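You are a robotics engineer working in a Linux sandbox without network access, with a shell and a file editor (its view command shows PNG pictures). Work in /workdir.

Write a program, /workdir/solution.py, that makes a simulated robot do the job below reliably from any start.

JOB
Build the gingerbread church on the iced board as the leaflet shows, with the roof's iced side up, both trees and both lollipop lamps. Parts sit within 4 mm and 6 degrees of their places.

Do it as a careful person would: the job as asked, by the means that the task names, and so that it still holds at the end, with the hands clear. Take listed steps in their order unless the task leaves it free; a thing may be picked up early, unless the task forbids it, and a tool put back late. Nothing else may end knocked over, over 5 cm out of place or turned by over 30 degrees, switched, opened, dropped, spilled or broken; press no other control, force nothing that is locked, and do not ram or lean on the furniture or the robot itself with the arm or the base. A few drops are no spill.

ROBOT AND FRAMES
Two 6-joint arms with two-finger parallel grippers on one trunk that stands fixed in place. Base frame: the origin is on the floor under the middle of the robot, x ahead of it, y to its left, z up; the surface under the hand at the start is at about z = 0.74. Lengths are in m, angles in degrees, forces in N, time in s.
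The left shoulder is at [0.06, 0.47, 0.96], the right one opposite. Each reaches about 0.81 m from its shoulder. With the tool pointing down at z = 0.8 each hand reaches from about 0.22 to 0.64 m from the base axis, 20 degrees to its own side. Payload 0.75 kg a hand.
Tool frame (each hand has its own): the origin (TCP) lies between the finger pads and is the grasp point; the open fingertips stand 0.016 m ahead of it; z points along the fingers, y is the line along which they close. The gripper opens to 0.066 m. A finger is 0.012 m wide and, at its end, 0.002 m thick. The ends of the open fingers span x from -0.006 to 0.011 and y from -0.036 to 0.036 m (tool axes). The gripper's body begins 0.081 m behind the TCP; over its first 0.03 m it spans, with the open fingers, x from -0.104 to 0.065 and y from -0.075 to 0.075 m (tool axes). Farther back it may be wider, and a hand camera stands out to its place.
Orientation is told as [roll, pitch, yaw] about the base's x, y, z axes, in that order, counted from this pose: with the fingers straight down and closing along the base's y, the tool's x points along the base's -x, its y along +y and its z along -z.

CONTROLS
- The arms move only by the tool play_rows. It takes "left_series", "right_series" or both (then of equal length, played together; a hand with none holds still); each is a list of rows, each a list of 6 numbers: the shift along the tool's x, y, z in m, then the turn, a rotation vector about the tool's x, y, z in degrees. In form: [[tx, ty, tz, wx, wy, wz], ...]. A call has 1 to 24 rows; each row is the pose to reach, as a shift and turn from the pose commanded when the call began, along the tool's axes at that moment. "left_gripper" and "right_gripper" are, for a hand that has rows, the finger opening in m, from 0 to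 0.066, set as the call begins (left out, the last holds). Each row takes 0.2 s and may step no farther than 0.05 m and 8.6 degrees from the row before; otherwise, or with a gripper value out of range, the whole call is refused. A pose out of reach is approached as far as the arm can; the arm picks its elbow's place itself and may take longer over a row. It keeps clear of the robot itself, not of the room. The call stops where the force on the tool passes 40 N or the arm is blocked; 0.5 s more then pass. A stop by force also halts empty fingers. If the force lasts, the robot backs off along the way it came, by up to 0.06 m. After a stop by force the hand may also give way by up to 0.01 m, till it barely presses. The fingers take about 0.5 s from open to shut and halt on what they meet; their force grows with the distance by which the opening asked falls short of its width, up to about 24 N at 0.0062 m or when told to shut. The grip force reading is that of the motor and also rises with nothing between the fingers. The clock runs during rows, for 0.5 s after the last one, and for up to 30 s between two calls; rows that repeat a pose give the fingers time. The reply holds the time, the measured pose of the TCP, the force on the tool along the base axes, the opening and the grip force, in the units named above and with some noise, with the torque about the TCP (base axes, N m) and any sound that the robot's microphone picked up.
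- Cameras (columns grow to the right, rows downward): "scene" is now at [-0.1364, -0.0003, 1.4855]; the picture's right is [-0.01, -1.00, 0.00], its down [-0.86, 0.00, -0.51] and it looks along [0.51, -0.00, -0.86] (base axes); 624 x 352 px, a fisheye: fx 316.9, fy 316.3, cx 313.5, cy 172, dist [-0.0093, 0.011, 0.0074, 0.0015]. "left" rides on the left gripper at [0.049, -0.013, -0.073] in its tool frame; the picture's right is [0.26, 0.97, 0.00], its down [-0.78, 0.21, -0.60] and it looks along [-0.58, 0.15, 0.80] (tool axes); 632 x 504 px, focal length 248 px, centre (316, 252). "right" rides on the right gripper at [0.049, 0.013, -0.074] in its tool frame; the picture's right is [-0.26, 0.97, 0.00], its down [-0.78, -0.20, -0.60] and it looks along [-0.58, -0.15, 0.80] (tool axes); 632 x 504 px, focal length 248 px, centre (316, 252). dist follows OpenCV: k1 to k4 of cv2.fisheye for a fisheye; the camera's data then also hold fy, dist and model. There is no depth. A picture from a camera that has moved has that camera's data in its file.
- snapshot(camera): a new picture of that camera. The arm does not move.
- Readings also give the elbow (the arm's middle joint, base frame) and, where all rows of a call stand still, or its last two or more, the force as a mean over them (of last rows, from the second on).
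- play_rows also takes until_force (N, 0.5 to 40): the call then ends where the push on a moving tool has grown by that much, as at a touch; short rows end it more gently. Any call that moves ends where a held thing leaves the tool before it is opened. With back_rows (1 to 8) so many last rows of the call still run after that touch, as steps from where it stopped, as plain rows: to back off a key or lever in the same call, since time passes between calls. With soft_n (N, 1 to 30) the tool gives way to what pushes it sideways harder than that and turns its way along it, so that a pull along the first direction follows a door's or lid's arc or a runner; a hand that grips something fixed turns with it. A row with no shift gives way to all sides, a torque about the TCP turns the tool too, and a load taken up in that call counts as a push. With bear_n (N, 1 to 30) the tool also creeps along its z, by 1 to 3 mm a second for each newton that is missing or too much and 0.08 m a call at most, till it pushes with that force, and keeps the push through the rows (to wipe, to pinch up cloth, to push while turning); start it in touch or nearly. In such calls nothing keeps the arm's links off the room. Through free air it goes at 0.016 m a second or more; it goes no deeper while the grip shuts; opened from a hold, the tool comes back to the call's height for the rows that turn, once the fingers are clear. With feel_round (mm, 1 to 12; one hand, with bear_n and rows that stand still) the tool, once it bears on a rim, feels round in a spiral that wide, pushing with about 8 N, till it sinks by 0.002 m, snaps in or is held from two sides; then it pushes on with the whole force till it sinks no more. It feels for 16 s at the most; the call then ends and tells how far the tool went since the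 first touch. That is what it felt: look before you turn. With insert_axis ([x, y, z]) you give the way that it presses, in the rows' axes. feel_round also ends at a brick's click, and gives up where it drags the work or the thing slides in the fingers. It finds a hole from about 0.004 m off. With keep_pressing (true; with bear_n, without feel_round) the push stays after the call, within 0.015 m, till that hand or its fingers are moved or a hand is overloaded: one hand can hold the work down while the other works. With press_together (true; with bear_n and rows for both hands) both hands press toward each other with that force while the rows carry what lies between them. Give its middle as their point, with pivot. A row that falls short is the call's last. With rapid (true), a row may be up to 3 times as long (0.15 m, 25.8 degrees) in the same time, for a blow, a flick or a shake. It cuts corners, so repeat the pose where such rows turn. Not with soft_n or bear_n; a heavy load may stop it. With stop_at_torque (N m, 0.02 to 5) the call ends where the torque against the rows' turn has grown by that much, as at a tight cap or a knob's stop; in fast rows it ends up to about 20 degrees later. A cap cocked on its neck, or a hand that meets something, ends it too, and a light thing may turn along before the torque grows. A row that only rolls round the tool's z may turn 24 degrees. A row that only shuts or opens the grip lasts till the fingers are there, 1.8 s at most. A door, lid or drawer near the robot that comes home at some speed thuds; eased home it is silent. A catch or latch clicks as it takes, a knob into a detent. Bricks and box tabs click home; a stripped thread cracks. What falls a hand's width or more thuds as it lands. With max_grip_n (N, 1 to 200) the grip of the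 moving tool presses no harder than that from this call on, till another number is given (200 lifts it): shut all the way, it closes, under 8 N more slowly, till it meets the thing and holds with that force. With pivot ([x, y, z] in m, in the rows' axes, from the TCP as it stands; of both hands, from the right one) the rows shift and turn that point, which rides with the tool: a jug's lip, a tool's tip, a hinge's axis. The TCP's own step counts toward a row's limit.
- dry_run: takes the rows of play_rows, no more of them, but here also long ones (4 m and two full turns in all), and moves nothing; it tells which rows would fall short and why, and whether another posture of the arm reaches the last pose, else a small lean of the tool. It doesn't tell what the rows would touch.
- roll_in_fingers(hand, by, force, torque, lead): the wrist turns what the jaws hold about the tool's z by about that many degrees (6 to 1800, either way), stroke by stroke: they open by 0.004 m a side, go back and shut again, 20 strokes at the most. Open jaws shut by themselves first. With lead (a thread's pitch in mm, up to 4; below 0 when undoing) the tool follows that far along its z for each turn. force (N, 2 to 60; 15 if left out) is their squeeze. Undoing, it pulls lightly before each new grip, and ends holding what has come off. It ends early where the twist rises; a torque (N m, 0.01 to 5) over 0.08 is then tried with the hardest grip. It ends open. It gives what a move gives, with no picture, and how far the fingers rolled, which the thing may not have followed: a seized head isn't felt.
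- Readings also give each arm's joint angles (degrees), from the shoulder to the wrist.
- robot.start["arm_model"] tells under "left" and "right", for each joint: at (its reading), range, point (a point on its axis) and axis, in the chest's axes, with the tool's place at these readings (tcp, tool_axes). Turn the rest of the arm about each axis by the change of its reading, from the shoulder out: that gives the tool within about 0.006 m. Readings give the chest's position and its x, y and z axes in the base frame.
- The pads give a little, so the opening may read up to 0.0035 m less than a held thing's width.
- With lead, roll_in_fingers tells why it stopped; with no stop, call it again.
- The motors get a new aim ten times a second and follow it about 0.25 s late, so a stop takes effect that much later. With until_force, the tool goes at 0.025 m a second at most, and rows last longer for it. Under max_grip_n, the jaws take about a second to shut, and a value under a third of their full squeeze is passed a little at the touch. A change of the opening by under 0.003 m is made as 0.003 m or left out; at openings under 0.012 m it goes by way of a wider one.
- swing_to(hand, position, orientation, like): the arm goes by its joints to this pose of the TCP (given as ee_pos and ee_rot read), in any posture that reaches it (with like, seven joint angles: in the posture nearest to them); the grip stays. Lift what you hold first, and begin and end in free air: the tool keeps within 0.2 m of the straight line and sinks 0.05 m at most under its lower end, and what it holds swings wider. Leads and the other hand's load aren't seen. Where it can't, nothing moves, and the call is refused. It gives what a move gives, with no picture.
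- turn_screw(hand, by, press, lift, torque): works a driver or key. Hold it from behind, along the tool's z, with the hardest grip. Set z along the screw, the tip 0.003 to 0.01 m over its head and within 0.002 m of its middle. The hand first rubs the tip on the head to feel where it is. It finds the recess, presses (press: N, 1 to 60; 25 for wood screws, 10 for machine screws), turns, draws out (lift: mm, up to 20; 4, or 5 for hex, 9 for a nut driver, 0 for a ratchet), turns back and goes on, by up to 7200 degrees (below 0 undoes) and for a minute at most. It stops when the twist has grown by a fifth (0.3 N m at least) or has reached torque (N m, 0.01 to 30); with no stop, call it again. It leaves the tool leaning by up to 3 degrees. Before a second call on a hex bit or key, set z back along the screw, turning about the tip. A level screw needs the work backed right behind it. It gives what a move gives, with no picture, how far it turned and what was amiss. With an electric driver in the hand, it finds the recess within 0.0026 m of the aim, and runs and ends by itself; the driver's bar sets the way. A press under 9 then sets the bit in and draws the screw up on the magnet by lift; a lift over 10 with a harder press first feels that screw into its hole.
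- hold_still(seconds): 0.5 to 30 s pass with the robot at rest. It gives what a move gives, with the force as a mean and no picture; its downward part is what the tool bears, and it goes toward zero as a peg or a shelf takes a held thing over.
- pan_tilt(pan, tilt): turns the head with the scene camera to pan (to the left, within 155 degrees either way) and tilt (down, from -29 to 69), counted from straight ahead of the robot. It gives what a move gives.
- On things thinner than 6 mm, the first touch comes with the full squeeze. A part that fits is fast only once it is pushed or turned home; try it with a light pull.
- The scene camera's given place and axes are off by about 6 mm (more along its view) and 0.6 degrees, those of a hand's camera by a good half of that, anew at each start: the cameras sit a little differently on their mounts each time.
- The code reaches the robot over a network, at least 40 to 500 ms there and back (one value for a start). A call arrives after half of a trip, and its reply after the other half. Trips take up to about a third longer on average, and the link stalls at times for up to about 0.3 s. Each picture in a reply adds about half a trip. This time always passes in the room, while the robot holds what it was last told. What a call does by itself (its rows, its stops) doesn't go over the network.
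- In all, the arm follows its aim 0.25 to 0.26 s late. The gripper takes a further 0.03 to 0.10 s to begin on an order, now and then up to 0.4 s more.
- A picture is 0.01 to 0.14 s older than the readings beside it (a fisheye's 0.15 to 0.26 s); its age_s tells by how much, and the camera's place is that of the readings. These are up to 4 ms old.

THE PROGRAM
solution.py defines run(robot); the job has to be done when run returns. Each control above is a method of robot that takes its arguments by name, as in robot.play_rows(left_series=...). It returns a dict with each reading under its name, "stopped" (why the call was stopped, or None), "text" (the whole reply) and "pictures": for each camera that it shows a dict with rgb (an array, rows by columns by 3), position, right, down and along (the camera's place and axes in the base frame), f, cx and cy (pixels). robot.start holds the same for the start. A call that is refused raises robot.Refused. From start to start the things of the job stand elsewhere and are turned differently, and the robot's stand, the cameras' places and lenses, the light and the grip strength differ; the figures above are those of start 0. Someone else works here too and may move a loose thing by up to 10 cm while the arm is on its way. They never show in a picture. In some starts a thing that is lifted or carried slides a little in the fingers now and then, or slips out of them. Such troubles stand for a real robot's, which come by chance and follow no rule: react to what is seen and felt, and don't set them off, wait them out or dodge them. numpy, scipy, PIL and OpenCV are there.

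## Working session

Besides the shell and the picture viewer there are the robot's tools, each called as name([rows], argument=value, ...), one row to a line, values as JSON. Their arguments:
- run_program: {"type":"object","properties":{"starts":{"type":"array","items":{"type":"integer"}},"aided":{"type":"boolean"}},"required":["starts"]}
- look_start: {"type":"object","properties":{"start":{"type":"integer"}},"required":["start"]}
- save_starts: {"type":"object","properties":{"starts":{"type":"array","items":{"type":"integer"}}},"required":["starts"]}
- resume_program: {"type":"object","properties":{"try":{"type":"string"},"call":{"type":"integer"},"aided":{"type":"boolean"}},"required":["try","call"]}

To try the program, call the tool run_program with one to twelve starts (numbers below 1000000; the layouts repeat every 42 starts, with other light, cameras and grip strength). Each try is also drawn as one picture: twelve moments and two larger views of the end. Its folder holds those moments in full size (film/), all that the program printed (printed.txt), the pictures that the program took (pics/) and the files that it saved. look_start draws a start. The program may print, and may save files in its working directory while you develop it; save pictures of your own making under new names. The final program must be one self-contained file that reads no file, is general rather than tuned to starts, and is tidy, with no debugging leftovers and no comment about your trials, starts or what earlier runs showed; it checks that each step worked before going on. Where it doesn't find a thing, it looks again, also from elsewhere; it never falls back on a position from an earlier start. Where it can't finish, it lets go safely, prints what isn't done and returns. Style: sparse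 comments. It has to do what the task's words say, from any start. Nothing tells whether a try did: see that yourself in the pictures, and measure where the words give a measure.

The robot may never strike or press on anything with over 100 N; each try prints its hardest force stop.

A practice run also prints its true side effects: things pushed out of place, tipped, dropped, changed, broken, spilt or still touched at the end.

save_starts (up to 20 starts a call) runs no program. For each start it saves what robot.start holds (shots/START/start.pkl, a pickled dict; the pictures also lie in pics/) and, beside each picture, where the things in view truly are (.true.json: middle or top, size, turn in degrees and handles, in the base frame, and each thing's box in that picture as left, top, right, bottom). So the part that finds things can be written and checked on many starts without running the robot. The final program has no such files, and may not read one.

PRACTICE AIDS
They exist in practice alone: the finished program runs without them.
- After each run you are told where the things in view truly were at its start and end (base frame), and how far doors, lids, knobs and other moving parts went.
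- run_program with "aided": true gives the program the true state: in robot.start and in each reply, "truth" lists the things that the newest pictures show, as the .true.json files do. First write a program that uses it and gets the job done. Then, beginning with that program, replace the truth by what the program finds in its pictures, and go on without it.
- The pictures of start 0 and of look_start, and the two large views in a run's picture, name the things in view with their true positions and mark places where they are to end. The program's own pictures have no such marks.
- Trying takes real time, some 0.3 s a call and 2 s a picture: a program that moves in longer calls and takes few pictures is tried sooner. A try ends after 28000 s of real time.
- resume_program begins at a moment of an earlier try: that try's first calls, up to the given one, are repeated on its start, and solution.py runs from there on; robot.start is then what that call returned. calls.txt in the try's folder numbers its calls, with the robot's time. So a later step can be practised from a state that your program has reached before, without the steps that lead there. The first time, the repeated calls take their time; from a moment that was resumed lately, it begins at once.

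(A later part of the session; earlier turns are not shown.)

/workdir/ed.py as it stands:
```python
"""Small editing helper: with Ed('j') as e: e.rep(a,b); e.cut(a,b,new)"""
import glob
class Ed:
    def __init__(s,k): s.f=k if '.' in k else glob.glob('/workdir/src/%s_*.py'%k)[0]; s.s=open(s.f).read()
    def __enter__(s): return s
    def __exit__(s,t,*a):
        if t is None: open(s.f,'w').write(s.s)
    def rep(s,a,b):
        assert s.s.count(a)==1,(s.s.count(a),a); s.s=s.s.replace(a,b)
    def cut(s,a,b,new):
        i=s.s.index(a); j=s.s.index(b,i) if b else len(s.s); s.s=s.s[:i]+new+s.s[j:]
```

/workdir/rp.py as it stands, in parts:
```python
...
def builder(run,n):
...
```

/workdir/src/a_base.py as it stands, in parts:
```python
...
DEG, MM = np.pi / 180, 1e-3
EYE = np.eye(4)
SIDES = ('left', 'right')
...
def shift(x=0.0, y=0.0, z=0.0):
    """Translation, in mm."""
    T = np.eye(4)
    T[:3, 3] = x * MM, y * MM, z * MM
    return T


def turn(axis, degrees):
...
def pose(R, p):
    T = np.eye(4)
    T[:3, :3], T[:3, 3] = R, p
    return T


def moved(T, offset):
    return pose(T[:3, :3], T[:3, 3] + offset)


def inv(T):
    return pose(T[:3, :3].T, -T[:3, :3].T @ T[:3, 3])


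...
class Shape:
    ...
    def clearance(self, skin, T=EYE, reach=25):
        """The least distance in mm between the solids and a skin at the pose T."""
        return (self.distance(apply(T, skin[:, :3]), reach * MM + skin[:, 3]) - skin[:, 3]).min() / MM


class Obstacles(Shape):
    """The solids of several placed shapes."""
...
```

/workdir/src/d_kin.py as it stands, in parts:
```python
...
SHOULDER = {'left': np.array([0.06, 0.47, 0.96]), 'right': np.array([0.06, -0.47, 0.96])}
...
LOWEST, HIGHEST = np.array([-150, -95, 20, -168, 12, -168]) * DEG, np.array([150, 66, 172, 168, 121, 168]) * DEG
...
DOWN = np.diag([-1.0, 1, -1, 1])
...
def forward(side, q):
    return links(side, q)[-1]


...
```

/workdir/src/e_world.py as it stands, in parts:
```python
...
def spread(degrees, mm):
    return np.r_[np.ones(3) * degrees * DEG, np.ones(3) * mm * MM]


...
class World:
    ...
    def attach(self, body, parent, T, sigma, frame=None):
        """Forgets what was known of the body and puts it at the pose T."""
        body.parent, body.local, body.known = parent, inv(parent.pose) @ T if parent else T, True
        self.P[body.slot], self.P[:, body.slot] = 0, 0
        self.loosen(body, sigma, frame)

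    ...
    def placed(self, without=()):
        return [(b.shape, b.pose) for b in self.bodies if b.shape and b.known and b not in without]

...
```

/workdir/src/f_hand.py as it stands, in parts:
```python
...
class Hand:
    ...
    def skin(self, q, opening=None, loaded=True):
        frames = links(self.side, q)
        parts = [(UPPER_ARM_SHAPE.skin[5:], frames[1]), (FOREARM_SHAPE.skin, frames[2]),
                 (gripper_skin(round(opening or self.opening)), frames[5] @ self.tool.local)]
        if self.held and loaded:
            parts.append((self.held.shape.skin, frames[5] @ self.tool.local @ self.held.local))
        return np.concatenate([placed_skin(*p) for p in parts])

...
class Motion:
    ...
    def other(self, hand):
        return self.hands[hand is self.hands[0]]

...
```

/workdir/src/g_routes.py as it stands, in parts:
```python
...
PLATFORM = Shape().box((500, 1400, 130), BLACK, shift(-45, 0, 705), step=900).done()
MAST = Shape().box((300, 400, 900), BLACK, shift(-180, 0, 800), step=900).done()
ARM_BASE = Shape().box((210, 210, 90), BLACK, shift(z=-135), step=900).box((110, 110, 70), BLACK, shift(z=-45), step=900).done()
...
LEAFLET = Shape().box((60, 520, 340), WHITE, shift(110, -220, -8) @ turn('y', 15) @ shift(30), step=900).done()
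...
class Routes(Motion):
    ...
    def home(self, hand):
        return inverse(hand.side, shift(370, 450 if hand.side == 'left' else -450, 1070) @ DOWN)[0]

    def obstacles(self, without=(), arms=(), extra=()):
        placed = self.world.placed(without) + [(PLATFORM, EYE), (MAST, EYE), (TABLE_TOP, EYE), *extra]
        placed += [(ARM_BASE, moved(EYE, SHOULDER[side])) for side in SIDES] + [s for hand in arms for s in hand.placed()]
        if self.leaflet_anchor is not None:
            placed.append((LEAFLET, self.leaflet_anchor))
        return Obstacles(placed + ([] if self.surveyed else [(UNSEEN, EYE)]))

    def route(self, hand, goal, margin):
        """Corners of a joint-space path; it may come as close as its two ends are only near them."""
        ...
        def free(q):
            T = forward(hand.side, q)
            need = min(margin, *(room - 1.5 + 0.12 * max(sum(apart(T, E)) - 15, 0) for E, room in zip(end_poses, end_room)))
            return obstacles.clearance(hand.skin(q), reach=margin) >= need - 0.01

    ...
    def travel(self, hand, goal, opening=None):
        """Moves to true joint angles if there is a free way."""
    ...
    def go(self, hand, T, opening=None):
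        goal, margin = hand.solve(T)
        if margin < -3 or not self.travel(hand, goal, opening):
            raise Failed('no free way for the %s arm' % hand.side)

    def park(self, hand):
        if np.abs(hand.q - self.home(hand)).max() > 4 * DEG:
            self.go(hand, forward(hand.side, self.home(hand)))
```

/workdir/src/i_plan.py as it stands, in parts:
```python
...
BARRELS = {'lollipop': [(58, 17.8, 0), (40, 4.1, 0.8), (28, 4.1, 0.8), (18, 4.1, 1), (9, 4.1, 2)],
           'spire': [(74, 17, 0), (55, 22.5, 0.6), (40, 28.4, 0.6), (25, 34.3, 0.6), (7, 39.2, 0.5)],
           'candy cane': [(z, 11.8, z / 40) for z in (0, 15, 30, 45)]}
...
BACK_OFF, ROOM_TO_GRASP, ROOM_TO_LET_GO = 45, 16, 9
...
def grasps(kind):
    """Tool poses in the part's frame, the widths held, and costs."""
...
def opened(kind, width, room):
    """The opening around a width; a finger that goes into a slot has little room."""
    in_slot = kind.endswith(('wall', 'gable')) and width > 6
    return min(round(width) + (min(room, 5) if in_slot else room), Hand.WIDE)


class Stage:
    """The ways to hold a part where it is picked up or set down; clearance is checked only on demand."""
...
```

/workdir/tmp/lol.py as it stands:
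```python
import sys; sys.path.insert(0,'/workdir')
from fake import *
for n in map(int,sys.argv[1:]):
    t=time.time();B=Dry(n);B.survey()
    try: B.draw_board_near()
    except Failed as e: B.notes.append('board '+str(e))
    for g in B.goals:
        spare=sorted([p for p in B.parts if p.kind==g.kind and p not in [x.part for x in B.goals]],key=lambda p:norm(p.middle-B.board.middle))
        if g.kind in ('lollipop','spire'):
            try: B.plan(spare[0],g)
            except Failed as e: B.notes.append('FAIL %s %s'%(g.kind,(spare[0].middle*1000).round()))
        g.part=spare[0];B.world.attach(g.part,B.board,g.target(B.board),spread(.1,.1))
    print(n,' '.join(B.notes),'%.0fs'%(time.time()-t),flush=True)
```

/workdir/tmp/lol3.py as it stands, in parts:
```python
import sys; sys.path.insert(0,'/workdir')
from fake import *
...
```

```bash
cd /workdir && cat > tmp/d2.py <<'EOF'
import sys; sys.path.insert(0,'/workdir')
from rp import *
B=builder('037_start30',103)
for m in B.moves:
    if m[0]<=125: B.hands[SIDES.index(m[1])].joints.q=m[5]
L,R=B.hands;part=B.things[11];G=shift(0,0,113)@turn('y',-15)@DOWN
G=[g for g,w in zip(*grasps(part.kind)[:2]) if w==6 and abs(g[2,3]-.113)<.002 and abs(g[0,3])<.001 and abs(abs(g[0,2])-.26)<.01]
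print(len(G),L.q/DEG,R.q/DEG,L.tool.pose,R.tool.pose)
for g in G:
  B.world.attach(part,L.tool,L.tool.pose@inv(g),spread(1,1));L.held=part;L.opening=3.6;R.opening=21.6
  ob=B.obstacles([None],[L]);print('start room',ob.clearance(R.skin(R.q)),'home',ob.clearance(R.skin(B.home(R))))
  for name,o in [('part',Obstacles([(part.shape,part.pose)])),('left',Obstacles(L.placed()))]+[(k,Obstacles([v])) for k,v in dict(pl=(PLATFORM,EYE),mast=(MAST,EYE),base=(ARM_BASE,moved(EYE,SHOULDER['right'])),leaf=(LEAFLET,B.leaflet_anchor)).items()]: print(name,round(o.clearance(R.skin(R.q)),1),round(o.clearance(R.skin(B.home(R))),1),end='; ')
  print([B.route(R,B.home(R),m) is not None for m in (22,10,5)],[B.route(L,B.home(L),m) is not None for m in (22,10,5)])
EOF
python3 tmp/d2.py
```

```text
1 [-65.32  15.5   80.84  10.14  84.52 103.27] [ 92.18  41.99  73.41 -77.27  73.96 -63.33] [[ 0.97  0.18  0.15  0.27]
 [ 0.17 -0.98  0.09  0.09]
 [ 0.17 -0.06 -0.98  1.  ]
 [ 0.    0.    0.    1.  ]] [[ 0.32  0.18  0.93  0.23]
 [-0.02 -0.98  0.19  0.08]
 [ 0.95 -0.08 -0.31  0.95]
 [ 0.    0.    0.    1.  ]]
start room 12.294255146336974 home 25.0
part 12.3 25.0; left 22.1 25.0; pl 25.0 25.0; mast 25.0 25.0; base 25.0 25.0; leaf 25.0 25.0; [False, False, False] [True, True, True]
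```

```bash
cd /workdir && cat > tmp/e8.py <<'EOF'
import sys; sys.path.insert(0,'/workdir')
from ed import Ed
with Ed('g') as e:
    e.rep("""            nodes += [q for q in np.clip(mixes, LOWEST, HIGHEST) if free(q)][:8]
""", """            nearby = [end + self.rng.normal(0, 9 * DEG, 6) for _ in range(12) for end in ends]
            for samples in (mixes, nearby):
                nodes += [q for q in np.clip(samples, LOWEST, HIGHEST) if free(q)][:8]
""")
    e.cut("    def park(self, hand):", None, '''    def park(self, hand):
        """Sends the arm home; the other one makes way first if it has to."""
        if np.abs(hand.q - self.home(hand)).max() > 4 * DEG and not self.travel(hand, self.home(hand)):
            self.travel(self.other(hand), self.home(self.other(hand)))
            self.go(hand, forward(hand.side, self.home(hand)))
''')
with Ed('i') as e:
    e.rep("""                cost = options[s] + (7 - least) ** 2 / 15
                if least < 0.8 or cost""", """                cost = options[s] + (7 - least) ** 2 / 15 + 8 * max(0.8 - least, 0)
                if least < -0.8 or cost""")
    e.rep("""        pick = Stage(self.hands, part.pose @ S, 0.7 * costs, G, widths, [opened(kind, w, ROOM_TO_LET_GO) for w in widths], 40,
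                     obstacles)
""", """        upright = turn('z', np.arctan2(part.pose[2, 1], part.pose[2, 0]) / DEG * (kind in BARRELS))
        pick = Stage(self.hands, part.pose @ upright @ S, 0.7 * costs, G, widths, openings, 40, obstacles)
""")
    e.rep("""                      widths, [opened(kind, w, ROOM_TO_LET_GO) for w in widths], goal.hover, obstacles)
""", """                      widths, openings, goal.hover, obstacles)
""")
    e.rep("""        releases = np.array([R @ turned""", """        openings = [opened(kind, w, ROOM_TO_LET_GO) for w in widths]
        releases = np.array([R @ turned""")
EOF
python3 tmp/e8.py; time python3 tmp/d2.py | tail -1; python3 tmp/lol.py 3 5 6 10 14 17 28 29 38 39 40
```

```text
part 12.3 25.0; left 22.1 25.0; pl 25.0 25.0; mast 25.0 25.0; base 25.0 25.0; leaf 25.0 25.0; [False, False, False] [True, True, True]
3 R FAIL lollipop [343. 222. 746.] LRL 5s
5 R LR L 2s
6 R LR L 4s
10 L LR FAIL lollipop [322. 318. 746.] 3s
14 R FAIL lollipop [362. 123. 746.] L 4s
17 L LRL LRL 3s
28 R LR FAIL lollipop [347. 222. 746.] 3s
29 R L L 2s
38 R FAIL lollipop [418. 297. 754.] LRL 3s
39 L FAIL lollipop [321. 379. 754.] L 2s
40 R LRL L 2s
real	0m4.266s
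user	0m3.792s
sys	0m0.471s
```

```bash
cd /workdir && wc -l src/*.py && cat src/j_work.py
```

```text
   280 src/a_base.py
   120 src/b_shapes.py
   165 src/c_edges.py
    60 src/d_kin.py
   228 src/e_world.py
   152 src/f_hand.py
    97 src/g_routes.py
   185 src/h_sight.py
   289 src/i_plan.py
   429 src/j_work.py
  2005 total


# ---------------------------------------------------------------- the work

DOUBTFUL = 2


def squeeze(kind, width):
    """In N. A lamp's head and the spire dent, and plates crack when they are pressed edge to edge."""
    return {'lollipop': 3 if width > 6 else 10, 'spire': 5}.get(kind, 8 if width > 25 else 18)


class Builder(Planner):
    """Finds the parts, carries each to its place and checks it there."""

    def __init__(self, robot):
        super().__init__(robot)
        self.goals, self.confirmed = leaflet(), None

    def find_from_above(self, body):
        for hand in self.hands:
            self.park(hand)
        for pan, tilt in ((0, 52), (0, 42), (25, 55), (-25, 55)):
            self.robot.pan_tilt(pan=pan, tilt=tilt)
            if self.find_big(self.picture('scene', self.head), body):
                return
        raise Failed('the %s was not found' % body.kind)

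    def overview(self, hand, spot, bodies, error, distance=260):
        """A picture from high up, searched for the parts that are missing."""
        picture = self.watch(hand, spot, bodies, error, (distance - 20, distance + 20), elevations=(45, 88), room=28)
        for part in self.parts if picture else ():
            if not part.known:
                self.hunt(part, picture, hand.camera)

    def survey(self):
        for hand in self.hands:
            self.anchor(hand, self.home(hand))
        for body in (*self.trays, self.board):
            self.find_from_above(body)
        self.leaflet_anchor = self.trays[0].pose
        for hand, tray, e in zip(self.hands, self.trays, (1, -1)):
            calibration = np.eye(len(self.world.P))[np.r_[hand.joints.slot, hand.camera.slot]]
            calibration *= np.repeat([300, 100, 1 / MM], [6, 3, 3])[:, None]
            stops = [(tray, (-50, e * 100, 30), 290), (tray, (-190, e * 30, 20), 260), (tray, (-190, e * 170, 20), 260)]
            for body, spot, distance in stops + [(self.board, (0, 0, 0), 260)] * 3:
                bodies = [b for b in self.things if body in (b, b.parent)]
                self.overview(hand, apply(body.pose, np.array(spot) * MM), bodies, calibration, distance)
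            self.park(hand)
        self.surveyed = True

    def free_hand_near(self, spot):
        return min((hand for hand in self.hands if not hand.held), key=lambda hand: norm(SHOULDER[hand.side] - spot))

    def pose_error(self, body, against):
        error = self.error_rows(body, [against], moved(EYE, body.middle), [20, 20, 20])
        return error * (np.r_[norm(np.cross(body.pose[:3, 2], np.eye(3))), 1, 1, 1][:, None] if body.kind in BARRELS else 1)

    def confirm(self, body, views=3, tolerance=1.3):
        """Looks from a few sides; returns whether the body is where it is thought to be."""
        hand, fits, placed = self.free_hand_near(body.middle), [], body.parent is self.board
        self.park(self.other(hand))
        for _ in range(views):
            error = self.pose_error(body, self.board if placed else hand.camera)
            if self.watch(hand, body.middle, [body] + [self.board] * placed, error, suspects=[body]) and body.seen > 20:
                fits.append(body.fit)
                if body.fit > World.GOOD and self.uncertainty(error) < tolerance:
                    break
        body.strikes, self.confirmed = 0, body
        if placed:
            return not fits or max(fits) > World.FAIR + 0.05
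        return len(fits) > 0 and np.mean(fits[-2:]) > World.GOOD - 0.05

    def lose(self, part):
        self.world.attach(part, None, part.pose, spread(0, 0))
        part.known = False
        for goal in self.goals:
            goal.part = None if goal.part is part else goal.part

    def search(self, part):
        """Looks over the table, first where the part was last."""
        last = np.r_[part.middle[:2], TABLE]
        spots = [np.array([x, y, TABLE]) for x in (0.3, 0.45, 0.6) for y in np.arange(-0.5, 0.7, 0.16)]
        for spot in ([last, last] if last[0] > 0.1 else []) + sorted(spots, key=lambda spot: norm(spot - last)):
            hand = self.free_hand_near(spot)
            self.park(self.other(hand))
            self.overview(hand, spot, [self.board], np.zeros((1, len(self.world.P))), 240)
            if part.known and self.confirm(part):
                return
            part.known = False
        raise Failed('the %s was not found' % part.kind)

    def draw_board_near(self):
        """Slides the board toward the robot by a lamp socket, so that both arms reach all of it."""
        board, T = self.board, self.board.pose
        front = apply(T, board.shape.corners)[:, 0].min()
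        way = min(T[0, 3] - 0.35, front - (self.leaflet_anchor[0, 3] - 0.28)) / MM
        others = Obstacles(self.world.placed([b for b in self.things if board in (b, b.parent)]))
        way = next((d - 5 for d in np.arange(5, way, 5) if others.clearance(board.shape.skin, shift(-d) @ T) < 6), way)
        if way < 25:
            return
        G = np.array([shift(u, FRONT_V, 7) @ spin @ turn('y', tilt) @ DOWN @ shift(-3, 0, -12)
                      for u in LAMP_U for spin in SPINS for tilt in (-30, -15, 0, 15, 30)])
        stage = Stage(self.hands, T[None], norm(G[:, :3, 3]) / (40 * MM) + 8 * G[:, 2, 2], G, [34] * len(G), [34] * len(G), 0,
                      self.obstacles())
        best = stage.settle(np.array([reach_cost(hand, np.array([T @ G, shift(-way) @ T @ G])) for hand in self.hands]))
        if best:
            hand = self.hands[best[0]]
            self.park(self.other(hand))
            self.close_on(hand, board, G[best[1]], 18)
            before = hand.tool.pose
            self.line(hand, shift(-way) @ before, 8)
            after = moved(board.pose, (hand.tool.pose - before)[:3, 3] * [1, 1, 0])
            self.world.attach(board, None, after, level(5, 2, 0.3, 0.5), moved(EYE, hand.tool.pose[:3, 3]))
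            self.let_go(hand, 40)
            self.look(hand, [board])
            board.strikes = DOUBTFUL if board.fit < World.GOOD else 0
            self.park(hand)

    def close_on(self, hand, body, G, width):
        before, around = body.pose @ G @ shift(z=-BACK_OFF), self.obstacles([body], [self.other(hand)])
        narrow = max((opened(body.kind, width, room) for room in (ROOM_TO_GRASP, 12, ROOM_TO_LET_GO)),
                     key=lambda w: w / 10 + around.clearance(gripper_skin(w), body.pose @ G, 4))
        obstacles = self.obstacles(arms=[self.other(hand)])
        free = [w for w in (Hand.WIDE, 45) if obstacles.clearance(hand.skin(hand.solve(before)[0], w)) > 10]
        self.go(hand, before, max(free + [narrow]))
        expected = body.middle
        self.look(hand, [body] * (self.other(hand).held is not body))
        unlike, self.confirmed = body.seen > 25 and body.fit < World.FAIR and body is not self.confirmed, None
        if unlike or norm(body.middle - expected) > 6 * MM:
            body.strikes = DOUBTFUL
            raise Failed('the %s is not where it was' % body.kind)
        self.grip(hand, narrow)
        for _ in range(3):
            self.line(hand, body.pose @ G @ shift(z=-22))
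            self.line(hand, body.pose @ G, 6)
            if apart(hand.tool.pose, body.pose @ G)[0] < 3:
                break
        self.grip(hand, 0, 6, max_grip_n=squeeze(body.kind, width))
        if not max(width - 6, 0.5) < hand.opening < width + 2:
            self.let_go(hand, narrow)
            self.world.loosen(body, spread(3, 4) if body in self.parts else level(3, 4))
            body.strikes = DOUBTFUL
            raise Failed('the fingers missed the ' + body.kind)

    def take(self, hand, part, G, width):
        self.close_on(hand, part, G, width)
        slid = expm(logm(inv(part.pose @ G) @ hand.tool.pose) * [0, 1, 0, 1, 0, 1])
        self.world.attach(part, hand.tool, hand.tool.pose @ inv(G @ slid), spread((1, 2, 1), (1, 0.3, 1)), hand.tool.pose)
        hand.held, hand.width = part, width

    def let_go(self, hand, opening):
        if hand.held and hand.held.kind == 'lollipop':
            self.grip(hand, hand.opening + 3.2, 5)  # It stays upright best if it lands between close fingers.
        else:
            self.follow(hand, [hand.q])  # An arm that still presses would spring aside.
        self.grip(hand, opening, 3)
        hand.held = None
        self.line(hand, hand.tool.pose @ shift(z=-BACK_OFF), 7)

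    def measure_held(self, hand, against, focus, tolerance, keep_clear=()):
        """Looks at the held part with the other hand until its pose is known well enough."""
        part, watcher = hand.held, self.other(hand)
        self.world.loosen(part, spread((0.5, 3, 0.5), (1.5, 0.1, 1.5)), hand.tool.pose)
        spin = 0 if part.kind in BARRELS else part.shape.radius / MM / 2
        error = self.error_rows(part, against, moved(part.pose, focus - part.pose[:3, 3]), [20, 20, spin])
        bodies = [part] + [b for b in against if b.shape]
        for _ in range(3):
            seen = self.watch(watcher, focus, bodies, error, suspects=bodies, extra=keep_clear)
            fits = {b: b.fit for b in bodies if b.seen > 25 and seen}
            if min(fits.values(), default=0) > World.FAIR and self.uncertainty(error) < tolerance:
                return
        if min(fits.values(), default=1) < World.FAIR:
            raise Failed('things do not look as expected around the held ' + part.kind)

    def measure_over(self, goal, hand, T):
        """Measures the held part against what it is to stand on, leaving the way to the tool pose T free."""
        self.look(hand, [self.board])
        way = gripper(T, Hand.WIDE) + gripper(T @ shift(z=-BACK_OFF), Hand.WIDE) + gripper(shift(z=goal.hover) @ T, Hand.WIDE)
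        self.measure_held(hand, [g.part for g in goal.supports] or [self.board], hand.held.pose[:3, 3] - [0, 0, 10 * MM], 0.9, way)

    def carry(self, part, goal):
        """Brings the part above its place. Returns the hand and the pose, relative to the target, to let go at."""
        hand = next((hand for hand in self.hands if hand.held is part), None)
        if not hand:
            (hand, G, width, _), *_ = self.plan(part, goal)[0]
            self.park(self.other(hand))
            self.take(hand, part, G, width)
            self.line(hand, shift(z=40) @ hand.tool.pose, 7)
        for _ in range(6):
            self.park(self.other(hand))
            holds, release = self.plan(part, goal)
            planned, other = inv(part.local), self.other(hand)
            if len(holds) > 1:
                _, G, width, at = holds[1]
                self.go(hand, at @ planned)
                self.measure_held(hand, [other.camera], part.middle, 1.5)
            else:
                T = goal.target(self.board) @ release @ planned
                self.go(hand, shift(z=goal.hover) @ T)
                self.measure_over(goal, hand, T)
            mm, degrees = apart(planned, inv(part.local))
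            if mm > 4 or degrees > 7:
                continue
            if len(holds) == 1:
                return hand, release
            self.take(other, part, G, width)
            self.let_go(hand, opened(part.kind, hand.width, ROOM_TO_GRASP))
            hand = other
        raise Failed('the %s never came to lie well in a hand' % part.kind)

    def glance(self, goal, hand):
        """The other hand looks again, from where it is, at the held part and what it is to stand on."""
        self.world.loosen(hand.held, spread((0.1, 1, 0.1), (0.5, 0.03, 0.5)), hand.tool.pose)
        self.look(self.other(hand), [hand.held] + [g.part for g in goal.supports])

    def peck(self, goal, hand, place, top, bottom):
        """Lines the part up just above a tight passage and sinks, barely pressing. Returns whether it got through."""
        part = hand.held

        def height():
            return (part.pose - place(0))[2, 3] / MM

        for k in range(5):
            if k:
                self.line(hand, shift(z=7) @ hand.tool.pose, 4)
            self.line(hand, place(top + 3) @ inv(part.local), 4)
            if not k:
                self.glance(goal, hand)
            point = part.pose[:3, 3] + [0, 0, top * MM / 3]
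            off = logm(moved(place(top + 3), -point) @ inv(moved(part.pose, -point)))
            if not top or norm(off * [15, 15, 30, 1 / MM, 1 / MM, 0]) < 0.6 + 0.15 * k:
                break
        level = (top + 3 + height()) / 2
        for aim in [*np.arange(top - 3.5, -2, -1.5), -2.5]:
            self.sink(hand, level - aim)
            level = aim
            if height() - aim > (1.8 if goal.supports else 3):
                return False
            if bottom and height() < bottom - 4:
                break
        return True

    def seat(self, goal, hand, release):
        """Lowers the part into its place, measuring anew wherever it catches, and lets go."""
        part, aim = hand.held, np.zeros(2)

        def place(lift):
            return shift(*aim, lift) @ goal.target(self.board, lift) @ release

        def height():
            return (part.pose - place(0))[2, 3] / MM

        def rise(to):
            self.line(hand, shift(z=max(to - height(), 0)) @ hand.tool.pose, 4)

        def measure():
            self.world.loosen(self.board, level(0.1, 0.4))
            for support in goal.supports:
                self.world.loosen(support.part, spread(0.4, 0.3))
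            self.measure_over(goal, hand, place(0) @ inv(part.local))

        def landed(check):
            if height() < 3:
                check()
            return (apply(part.pose, part.shape.corners) - apply(place(0), part.shape.corners))[:, 2].max() < 2 * MM

        try:
            for attempt in range(10):
                gates, aim = goal.ahead(height()), 0.15 * attempt * self.rng.uniform(-1, 1, 2)
                if attempt or height() < gates[0][0] + 7:
                    rise(gates[0][0] + 10)
                    measure()
                for gate in gates:
                    if not self.peck(goal, hand, place, *gate):
                        break
                if landed(lambda: self.glance(goal, hand)) or landed(measure):
                    break
            else:
                raise Failed('the %s does not go in' % part.kind)
        except Failed:
            rise(goal.hover)
            raise
        self.leave(goal, hand)

    def leave(self, goal, hand):
        """Lets go of the part in its place and looks at what it and its supports do."""
        part, world, supports = hand.held, self.world, [g.part for g in goal.supports]
        world.attach(part, self.board, goal.target(self.board), spread(goal.play, 0.8))
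        goal.part = part
        self.let_go(hand, opened(part.kind, hand.width, ROOM_TO_LET_GO))
        world.loosen(self.board, level(0.1, 0.3))
        for support in supports:
            world.loosen(support, spread((1, 0.3, 0.3), 0.3))
        fits = []
        for looker in (self.other(hand), hand):
            self.look(looker, [part, *supports])
            fits += [part.fit] if part.seen > 25 else []
        if min(fits, default=0) < World.GOOD - 0.05:
            part.strikes = DOUBTFUL

    def buried(self, part):
        """Whether other parts lie on it."""
        return part.parent is self.board and max(self.world.overlap(part, shift(z=z) @ part.pose) for z in (4, 8, 12)) > 1.5

    def straighten(self, goal):
        """Has a close look at a part that seems to stand off, and if it does, puts it in anew."""
        part, (G, widths, costs) = goal.part, grasps(goal.kind)
        goal.nudges -= 1
        self.world.loosen(part, spread(1.5, 1.5))
        if not self.confirm(part):
            self.lose(part)
        if not goal.part or goal.miss() < goal.askew:
            return
        costs = costs + 0.5 * self.rng.random(len(costs))
        openings = [opened(goal.kind, w, ROOM_TO_LET_GO) for w in widths]
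        stage = Stage(self.hands, part.pose @ symmetries(goal.kind), costs, G, widths, openings, goal.gates[-1][0] + 10,
                      self.obstacles([part]))
        if best := stage.settle(0):
            hand = self.hands[best[0]]
            self.park(self.other(hand))
            self.take(hand, part, inv(part.pose) @ stage.chosen[best] @ G[best[1]], widths[best[1]])
            self.seat(goal, hand, goal.releases[0][0])

    def inspect(self):
        """Looks the finished church over once more, the parts that topple easily first."""
        goals = [goal for goal in self.goals if not self.buried(goal.part)]
        for goal in goals:
            self.world.loosen(goal.part, spread(goal.play, 0.5))
        for goal in goals[::-1]:
            if self.uncertainty(self.pose_error(goal.part, self.board)) > 1.2 and not self.confirm(goal.part, 2, 1):
                goal.part.strikes = DOUBTFUL

    def tidy_up(self):
        """Parks the arms and has another look at all that is in doubt."""
        for hand in self.hands:
            if hand.held and hand.opening < max(hand.width - 7, 0.5):
                self.lose(hand.held)
                hand.held = None
        for hand in sorted(self.hands, key=lambda hand: bool(hand.held)):
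            self.park(hand)
        for body in sorted(self.things, key=lambda body: -body.middle[2] if body in self.parts else -9):
            doubtful = body.known and body.strikes >= DOUBTFUL and body not in [hand.held for hand in self.hands]
            if doubtful and not self.buried(body) and not self.confirm(body):
                if body in self.parts:
                    self.lose(body)
                else:
                    self.find_from_above(body)
                    self.confirm(body)
        for goal in self.goals:
            if goal.part and (goal.part.parent is not self.board or goal.miss() > 3 and not self.buried(goal.part)):
                goal.part = None

    def install(self, goal):
        spare = [p for p in self.parts if p.kind == goal.kind and p not in [g.part for g in self.goals]]
        held = [hand.held for hand in self.hands]
        spare.sort(key=lambda p: (p not in held, not p.known, norm(p.middle - self.board.middle)))
        part = spare[0 if spare[0] in held else goal.setbacks // 2 % len(spare)]
        if not part.known:
            goal.setbacks += 2
            self.search(part)
            goal.setbacks -= 2
        elif not part.parent and not self.confirm(part):
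            self.lose(part)
            raise Failed('the %s is not where it was' % part.kind)
        self.seat(goal, *self.carry(part, goal))

    def build(self):
        self.survey()
        for _ in range(3):
            with contextlib.suppress(Failed):
                self.tidy_up()
                self.draw_board_near()
        inspected, goal = False, self.goals[0]
        while goal.setbacks < 7:
            try:
                self.tidy_up()
                busy = any(hand.held for hand in self.hands)
                askew = [g for g in self.goals if g.part and g.miss() > g.askew and g.nudges and not busy and not self.buried(g.part)]
                empty = [g for g in self.goals if not g.part]
                if askew or empty:
                    inspected, goal = False, (askew + empty)[0]
                    (self.straighten if askew else self.install)(goal)
                elif inspected:
                    return
                else:
                    self.inspect()
                    inspected = True
            except Failed as problem:
                goal.setbacks += 1
                print('Trying again:', problem)
        raise Failed('the %s could not be put in its place' % goal.kind)

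    def set_down(self, hand):
        """Lays what the hand holds on a free spot."""
        obstacles, options = self.obstacles([hand.held], [self.other(hand)]), []
        skin = np.r_[gripper_skin(Hand.WIDE), placed_skin(hand.held.shape.skin, hand.held.local)]
        for x, y, yaw, tilt, roll in self.rng.uniform((250, -550, 0, 0, 0), (600, 550, 360, 80, 360), (1500, 5)):
            T = shift(x, y) @ turn('z', yaw) @ turn('y', tilt) @ DOWN @ turn('z', roll)
            T[2, 3] = TABLE + 11 * MM - (apply(T, skin[:, :3])[:, 2] - skin[:, 3]).min()
            if np.isfinite(reach_cost(hand, np.array([T, shift(z=50) @ T, T @ shift(z=-BACK_OFF)]))):
                options.append(T)
        for T in sorted(options, key=lambda T: apply(T @ hand.held.local, hand.held.shape.middle)[2]):
            if obstacles.clearance(hand.skin(hand.solve(T)[0], Hand.WIDE)) > 2 and self.travel(hand, hand.solve(shift(z=50) @ T)[0]):
                self.line(hand, T, 5)
                break
        self.lose(hand.held)
        self.let_go(hand, min(hand.width + ROOM_TO_GRASP, Hand.WIDE))

    def finish(self):
        """Frees and parks the hands, and tells what is not done."""
        for hand in self.hands:
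            with contextlib.suppress(Failed):
                if hand.held:
                    self.set_down(hand)
            with contextlib.suppress(Failed):
                self.park(hand)
        for goal in self.goals:
            if not goal.part or goal.miss() > 1:
                print('Not done: %s %s.' % (goal.kind, 'sits askew' if goal.part else 'is not in its place'))


def run(robot):
    builder = Builder(robot)
    try:
        builder.build()
    except Failed as problem:
        print('Giving up:', problem)
    builder.finish()
```

```bash
cd /workdir && cat src/i_plan.py
```

```text
# ---------------------------------------------------------------- grasps and hand-overs

SPINS = [turn('z', a) for a in range(0, 360, 15)]
SYMMETRIES = {'roof panel': [EYE], 'cap': SPINS[::6], 'spire': SPINS, 'lollipop': SPINS,
              'candy cane': SPINS + [S @ turn('x', 180) for S in SPINS]}
# Where round things may be held: height on the axis, width, cost.
BARRELS = {'lollipop': [(58, 17.8, 0), (40, 4.1, 0.8), (28, 4.1, 0.8), (18, 4.1, 1), (9, 4.1, 2)],
           'spire': [(74, 17, 0), (55, 22.5, 0.6), (40, 28.4, 0.6), (25, 34.3, 0.6), (7, 39.2, 0.5)],
           'candy cane': [(z, 11.8, z / 40) for z in (0, 15, 30, 45)]}
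# Where plates may be held by their edges: x, z, width.
EDGES = {'gable': [(53.3, 46, 19.3)], 'nave wall': [(64.3, 25, 11.2)], 'lower tree half': [(0, 5, 51.8)],
         'upper tree half': [(0, 5, 51.8)], 'lower tower wall': [(0, 72, 32.6), (28.8, 72, 10.2)],
         'upper tower wall': [(0, 53, 32.6), (28.8, 53, 10.2)], 'cross': [(0, 23.5, 27.6), (0, 10, 8.2), (0, 33, 8.2)]}
PAD = np.array([(x, 0, z) for x in (-1, 3, 7) for z in (-6, -1, 4, 9, 14)]) * MM
BACK_OFF, ROOM_TO_GRASP, ROOM_TO_LET_GO = 45, 16, 9


def symmetries(kind):
    return np.array(SYMMETRIES.get(kind, SPINS[::12]))


def face_grasps(shape, sides):
    run, pitch = np.arange(-110, 110), min(10, shape.radius / MM / 6)
    for tilt, offset in itertools.product(range(-120, 121, 15), np.arange(-7, 8) * pitch):
        start = moved(EYE, shape.middle) @ turn('y', tilt) @ DOWN @ shift(offset)
        inside = shape.distance(apply(start, np.outer(run, [0, 0, MM]))) < 0
        for depth, side in itertools.product((-6, 3, 12) if inside.any() else (), sides):
            G = start @ shift(z=run[inside.argmax()] + depth) @ side @ shift(-3)
            cover = np.mean(shape.distance(apply(G, PAD)) < 0)
            if cover > 0.45:
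                yield G, 6, 6 * (1 - cover) ** 2 + abs(G[0, 3]) / (50 * MM) + abs(tilt) / 150


def edge_grasps(kind):
    for (x, z, width), angle, side in itertools.product(EDGES.get(kind, ()), range(0, 360, 15), (90, -90)):
        for reach in (5, 13.8) if kind == 'cross' else (13.8,) if 45 <= angle % 180 <= 135 else ():
            G = shift(x, 0, z) @ turn('x', angle) @ DOWN @ turn('z', side) @ shift(-3, 0, -reach)
            yield G, width, (0.6 + reach / 15 if kind == 'cross' else 4) + abs(angle % 180 - 90) / 100


def round_grasps(kind):
    for (height, width, cost), tilt, reach in itertools.product(BARRELS[kind], range(-135, 136, 15), (1, 6, 10, 12.5)):
        yield shift(z=height) @ turn('y', tilt) @ DOWN @ shift(-3, 0, -reach), width, cost + (reach / 11) ** 3 / 2 + abs(tilt) / 150


def cap_grasps():
    for tilt, offset, reach in itertools.product(range(-75, 76, 15), (-20, -10, 0, 10, 20), (8, 12)):
        yield shift(offset, 0, 2.5) @ turn('y', tilt) @ DOWN @ shift(-3, 0, -reach), 58, abs(offset) / 25 + abs(tilt) / 100
    for spin, tilt, side in itertools.product((0, 45), (-20, 0, 20), SPINS[::12]):
        yield turn('z', spin) @ shift(0, 23.3, 9) @ turn('y', tilt) @ DOWN @ side @ shift(-3, 0, -12.5), 6, 2


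@functools.cache
def grasps(kind):
    """Tool poses in the part's frame, the widths held, and costs."""
    shape = SHAPES[kind]
    found = (round_grasps(kind) if kind in BARRELS else cap_grasps() if kind == 'cap' else
             [*face_grasps(shape, SPINS[::12] if kind == 'roof panel' else [EYE]), *edge_grasps(kind)])
    found = [(G, width, cost) for G, width, cost in found if shape.clearance(gripper_skin(round(width) + 2), G, 3) > -0.3]
    if kind in BARRELS:
        found = [(G, width, cost) for G, width, cost in found for skin in [gripper_skin(opened(kind, width, ROOM_TO_LET_GO))]
                 if all(shape.clearance(skin, G @ shift(z=-back), 3) > 2 for back in (10, 20, 30, 40))]
    return [np.array(column) for column in zip(*found)]


def gripper_balls(G, widths):
    """A rough hull of the gripper at each grasp: centres and radii."""
    balls = np.array([(x, e * y, z, r) for x, y, z, r in ((3, 3, 8, 4), (2, 5, -8, 9), (0, 14, -45, 20), (0, 52, -92, 24))
                      for e in (1, -1)] + [(0, 0, -110, 36), (-70, 0, -115, 30), (46, 0, -86, 17), (0, 0, -170, 34)], float)
    centres = balls[:, :3] + widths[:, None, None] / 2 * np.outer(np.r_[[1, -1] * 3, [0] * 6], [0, 1, 0])
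    return (centres @ G[:, :3, :3].transpose(0, 2, 1) + G[:, None, :3, 3] / MM).astype(np.float32), balls[:, 3]


def pair_costs(kind, G, widths, H, other_widths):
    """For each grasp G and each grasp H: a cost of holding both at once, and the symmetry that H takes for it."""
    (A, radii), S = gripper_balls(G, widths), symmetries(kind)[::3 if kind in BARRELS else 1]
    room = np.full((len(S), len(G), len(H)), 40, np.float32)
    for s, turned in enumerate(S):
        B = gripper_balls(turned @ H, other_widths)[0]
        for a, b in itertools.product(range(len(radii)), repeat=2):
            squares = dot(A[:, a], A[:, a])[:, None] + dot(B[:, b], B[:, b]) - 2 * A[:, a] @ B[:, b].T
            np.minimum(room[s], np.sqrt(np.abs(squares)) - radii[a] - radii[b], out=room[s])
    # Fingers that point at each other from left and right suit the two arms best.
    cosine = np.einsum('ai,sbi->sab', G[:, :3, 2], (S[:, None] @ H)[..., :3, 2])
    costs = np.where(room > 7, 3 + 16 / np.maximum(room, 7) + 1.5 * np.abs(cosine + 0.3), np.inf)
    return costs.min(0), S[costs.argmin(0)]


@functools.cache
def all_pair_costs(kind):
    return pair_costs(kind, *grasps(kind)[:2], *grasps(kind)[:2])


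def reach_cost(hand, ways):
    """Of a series of tool poses (first axis) that the arm is to pass in straight lines."""
    q, margin = hand.solve(ways)
    margin = np.where(np.abs(q - q[0]).max((0, -1)) < 50 * DEG, margin.min(0), -1)
    return np.where(margin > 2, (np.maximum(22 - margin, 0) / 12) ** 2, np.inf)


def opened(kind, width, room):
    """The opening around a width; a finger that goes into a slot has little room."""
    in_slot = kind.endswith(('wall', 'gable')) and width > 6
    return min(round(width) + (min(room, 5) if in_slot else room), Hand.WIDE)


class Stage:
    """The ways to hold a part where it is picked up or set down; clearance is checked only on demand."""

    def __init__(self, hands, poses, extras, G, widths, openings, lift, obstacles):
        self.hands, self.poses, self.widths, self.openings, self.obstacles = hands, poses, widths, openings, obstacles
        T = poses[:, None] @ G
        self.ways = np.array([T, T @ shift(z=-15), T @ shift(z=-BACK_OFF), *(shift(z=lift * t) @ T for t in (0.15, 0.5, 1))])
        self.options = np.array([reach_cost(hand, self.ways) + extras for hand in hands])
        self.costs, self.chosen = self.options.min(1), {}

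    def check(self, h, g):
        hand, options = self.hands[h], self.options[h, :, g]
        order = np.argsort(options)[:np.isfinite(options).sum()]
        centres, radii = gripper_balls(self.ways[0, order, g], np.full(len(order), self.openings[g]))
        room = self.obstacles.distance(centres.reshape(-1, 3) * MM, 36 * MM).reshape(-1, len(radii)) / MM
        self.costs[h, g], self.chosen[h, g] = np.inf, None
        for s in order[(room > 0.7 * radii).all(1)][:12]:
            least = 7
            for k, q in enumerate(hand.solve(self.ways[:, s, g])[0]):
                skin = hand.skin(q, self.openings[g] if k < 3 else self.widths[g], loaded=False)
                least = min(least, self.obstacles.clearance(skin, reach=7))
                cost = options[s] + (7 - least) ** 2 / 15 + 8 * max(0.8 - least, 0)
                if least < -0.8 or cost > self.costs[h, g] - 0.2:
                    break
            else:
                self.costs[h, g], self.chosen[h, g] = cost, self.poses[s]

    def settle(self, rest):
        """Checks the cheapest holds, given the cost of the rest of the way, until the best one is sure."""
        while True:
            h, g = np.unravel_index((self.costs + rest).argmin(), self.costs.shape)
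            if (self.costs + rest)[h, g] == np.inf:
                return None
            if (h, g) in self.chosen:
                return h, g
            self.check(h, g)


class Planner(Sight):
    """Chooses the chain of grasps that takes a part to its place."""

    def meeting(self, kind, giver, G, width, H, other_width, obstacles):
        """A pose of the part in which the other hand can take it by H."""
        taker = self.other(giver)
        for (A, a), (B, b) in itertools.permutations(((G, width), (H, other_width))):
            holding, coming = Obstacles(gripper(A, a)), gripper_skin(opened(kind, b, ROOM_TO_GRASP))
            if any(holding.clearance(coming, B @ shift(z=-back), 12) < 3.5 + back / 6 for back in (0, 20, BACK_OFF)):
                return None
        T = np.tile(EYE, (2500, 1, 1))
        T[:, :3, :3] = Rotation.from_quat(self.rng.standard_normal((len(T), 4))).as_matrix()
        T[:, :3, 3] = self.rng.uniform([0.3, -0.12, 0.9], [0.42, 0.12, 1.08], (len(T), 3))
        cost = 6 * T[:, 2, 3] + sum(reach_cost(hand, np.array([T @ K, T @ K @ shift(z=-BACK_OFF)]))
                                    for hand, K in ((giver, G), (taker, H)))
        for k in np.argsort(cost)[:min(25, np.isfinite(cost).sum())]:
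            postures = [(hand, hand.solve(T[k] @ np.array([K, K @ shift(z=-BACK_OFF)]))[0]) for hand, K in ((giver, G), (taker, H))]
            skins = [np.concatenate([hand.skin(q, Hand.WIDE, False) for q in qs]) for hand, qs in postures]
            arms = [Obstacles([link for q in qs for link in hand.arm(q)]) for hand, qs in postures]
            if all(o.clearance(skin) > 22 for o, skin in zip([obstacles] * 3 + arms, [placed_skin(SHAPES[kind].skin, T[k])] + skins + skins[::-1])):
                return T[k]
        return None

    def plan(self, part, goal):
        """Returns the holds (hand, grasp, width, the part's pose when taken) and the part's pose relative to its target."""
        kind, holder = part.kind, next((hand for hand in self.hands if hand.held is part), None)
        G, widths, costs = grasps(kind)
        costs = costs + min(goal.setbacks, 1.5) * np.random.default_rng(goal.setbacks).random(len(costs))
        pairs, turns = all_pair_costs(kind)
        if holder:
            row = pair_costs(kind, inv(part.local)[None], np.array([holder.width]), G, widths)
            G, widths, costs = np.r_[G, [inv(part.local)]], np.r_[widths, holder.width], np.r_[costs, 0]
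            pairs, turns = np.pad(np.r_[pairs, row[0]], ((0, 0), (0, 1)), constant_values=np.inf), np.r_[turns, row[1]]
        obstacles, S, target = self.obstacles([part]), symmetries(kind), goal.target(self.board)
        openings = [opened(kind, w, ROOM_TO_LET_GO) for w in widths]
        releases = np.array([R @ turned for R, _ in goal.releases for turned in S])
        place = Stage(self.hands, target @ releases, np.repeat([c for _, c in goal.releases], len(S))[:, None] + 2 * costs, G,
                      widths, openings, goal.hover, obstacles)
        upright = turn('z', np.arctan2(part.pose[2, 1], part.pose[2, 0]) / DEG * (kind in BARRELS))
        pick = Stage(self.hands, part.pose @ upright @ S, 0.7 * costs, G, widths, openings, 40, obstacles)
        if holder:
            first = self.hands.index(holder), len(G) - 1
            pick.costs[:] = np.inf
            pick.costs[first], pick.chosen[first] = 0, part.pose
        pairs, meetings = np.array([pairs + 0.7 * costs] * 2, np.float32), {}
        for _ in range(150):
            chain = cheapest_chain(pick, pairs, place)
            if not chain:
                break
            steps = [(h, a, b) for (h, a), (_, b) in zip(chain, chain[1:])]
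            for h, a, b in set(steps) - set(meetings):
                meetings[h, a, b] = self.meeting(kind, self.hands[h], G[a], widths[a], turns[a, b] @ G[b], widths[b], obstacles)
                if meetings[h, a, b] is None:
                    alike = [(norm(G[:, :3, 3] - G[k, :3, 3]) < 11 * MM) & (norm(G[:, :3, :3] - G[k, :3, :3]).max(1) < 0.1)
                             for k in (a, b)]
                    pairs[h] += 0.4 * np.outer(*alike)
                    pairs[h, a, b] = np.inf
            if all(meetings[step] is not None for step in steps):
                (h, g), twist = chain[0], inv(part.pose) @ pick.chosen[chain[0]]
                holds = [(self.hands[h], twist @ G[g], widths[g], part.pose)]
                for h, a, b in steps:
                    at, twist = meetings[h, a, b] @ inv(twist), twist @ turns[a, b]
                    holds.append((self.hands[1 - h], twist @ G[b], widths[b], at))
                return holds, inv(target) @ place.chosen[chain[-1]] @ inv(twist)
        raise Failed('no way to carry the ' + kind)


def cheapest_chain(pick, pairs, place):
    """The (hand, grasp) pairs from picking to placing, with at most three hand-overs."""
    def spread_out(costs, matrices):
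        stages = [costs]
        for _ in range(3):
            stages.append(np.array([(c[c < np.inf, None] + m[c < np.inf]).min(0, initial=np.inf)
                                    for c, m in zip(stages[-1], matrices)])[::-1])
        return np.array(stages)

    while True:
        arrivals = spread_out(pick.costs.astype(np.float32), pairs)
        last = place.settle(arrivals.min(0))
        if not last:
            return None
        chain = [last]
        for before in arrivals[:arrivals[:, last[0], last[1]].argmin()][::-1]:
            h, g = 1 - chain[0][0], chain[0][1]
            chain.insert(0, (h, (before[h] + pairs[h, :, g]).argmin()))
        if chain[0] in pick.chosen:
            return chain
        pick.check(*chain[0])
        pick.settle(spread_out(place.costs.astype(np.float32), pairs[::-1].transpose(0, 2, 1)).min(0))


# ---------------------------------------------------------------- the leaflet

class Goal:
    """A place on the board. `gates` are the heights (top, bottom) between which the way down to it is tight."""

    def __init__(self, kind, at, gates, supports=(), releases=((EYE, 0),)):
        self.kind, self.at, self.gates, self.supports, self.releases = kind, at, gates, supports, releases
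        self.hover, self.part, self.setbacks = gates[0][0] + 13, None, 0
        self.play, self.nudges, self.askew = (5, 8, 0.7) if kind == 'lollipop' else (0.8, 3, 0.9)

    def ahead(self, height):
        """The gates that a part at this height has not yet passed."""
        return [(top, bottom) for top, bottom in self.gates if height > bottom - 3.5 or not bottom]

    def miss(self):
        """How far the part is from its place, as a share of what is allowed."""
        off, middle = inv(self.at) @ self.part.local, self.part.shape.middle
        degrees = np.arccos(min(off[2, 2], 1)) / DEG if self.kind in BARRELS else apart(off, EYE)[1]
        return max(norm(apply(off, middle) - middle) / (4 * MM), degrees / 6)

    def target(self, board, lift=0):
        """The place, shifted and turned to suit where the supports really stand."""
        rows, offsets = [[0, 0, 2 * MM]], [0]
        for support in self.supports:
            point = apply(inv(support.at), self.at[:3, 3] + [0, 0, lift * MM]) * [1, 0, 1]
            nominal = apply(support.at, point)
            x, y, _ = nominal - self.at[:3, 3]
            rows += [[1, 0, -y], [0, 1, x]]
            offsets += list(apply(support.part.local, point) - nominal)[:2]
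        x, y, yaw = np.linalg.lstsq(np.array(rows), np.array(offsets))[0]
        return board.pose @ pose((turn('z', yaw / DEG) @ self.at)[:3, :3], self.at[:3, 3] + [x, y, 0])


def leaflet():
    across, tower, nave = turn('z', 90), shift(TOWER_U, AXIS_V), shift(NAVE_U, AXIS_V)
    gables = [Goal('gable', shift(u, AXIS_V) @ across, [(8, 0)]) for u in GABLE_U]
    naves = [Goal('nave wall', nave @ shift(y=v), [(76, 68), (41, 33), (0, 0)], gables) for v in (40, -40)]
    lower = [Goal('lower tower wall', tower @ shift(u) @ across, [(8, 0)]) for u in (20, -20)]
    upper = [Goal('upper tower wall', tower @ shift(y=v), [(125, 125), (62, 62), (0, 0)], lower) for v in (20, -20)]
    roof = [Goal('roof panel', nave @ turn('z', a) @ shift(0, -54.3, 57.6) @ turn('x', -45) @ shift(y=-2.93), [(7, 0)], gables,
                 [(shift(0, 2.93, 0.5) @ turn('x', tilt) @ shift(y=-2.93), tilt / 5) for tilt in (1, 5, 9, 12, 15, 18)])
            for a in (180, 0)]
    cap = Goal('cap', tower @ shift(z=125.4), [(6, 0)], lower + upper)
    cane = Goal('candy cane', nave @ shift(z=115.5) @ turn('y', 90), [(4, 0)], gables,
                [(shift(-rise), rise / 4) for rise in (0, 2, 4, 6)])
    spire = Goal('spire', tower @ shift(z=130.7), [(8, 0)], [cap])
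    cross = Goal('cross', tower @ shift(z=211.5), [(12, 0)], [spire])
    trunks = [Goal('lower tree half', shift(u, FRONT_V), [(8, 0)]) for u in TREE_U]
    lamps = [Goal('lollipop', shift(u, FRONT_V), [(9, 0)], releases=[(shift(z=4.2), 0)]) for u in LAMP_U[::-1]]
    crowns = [Goal('upper tree half', trunk.at @ across, [(62, 62), (34, 27), (0, 0)], [trunk],
                   [(shift(z=rise), rise / 8) for rise in (0, 8, 16)]) for trunk in trunks]
    return [*gables, *naves, *lower, *upper, *roof, cap, cane, spire, cross, *trunks, *crowns, *lamps]
```

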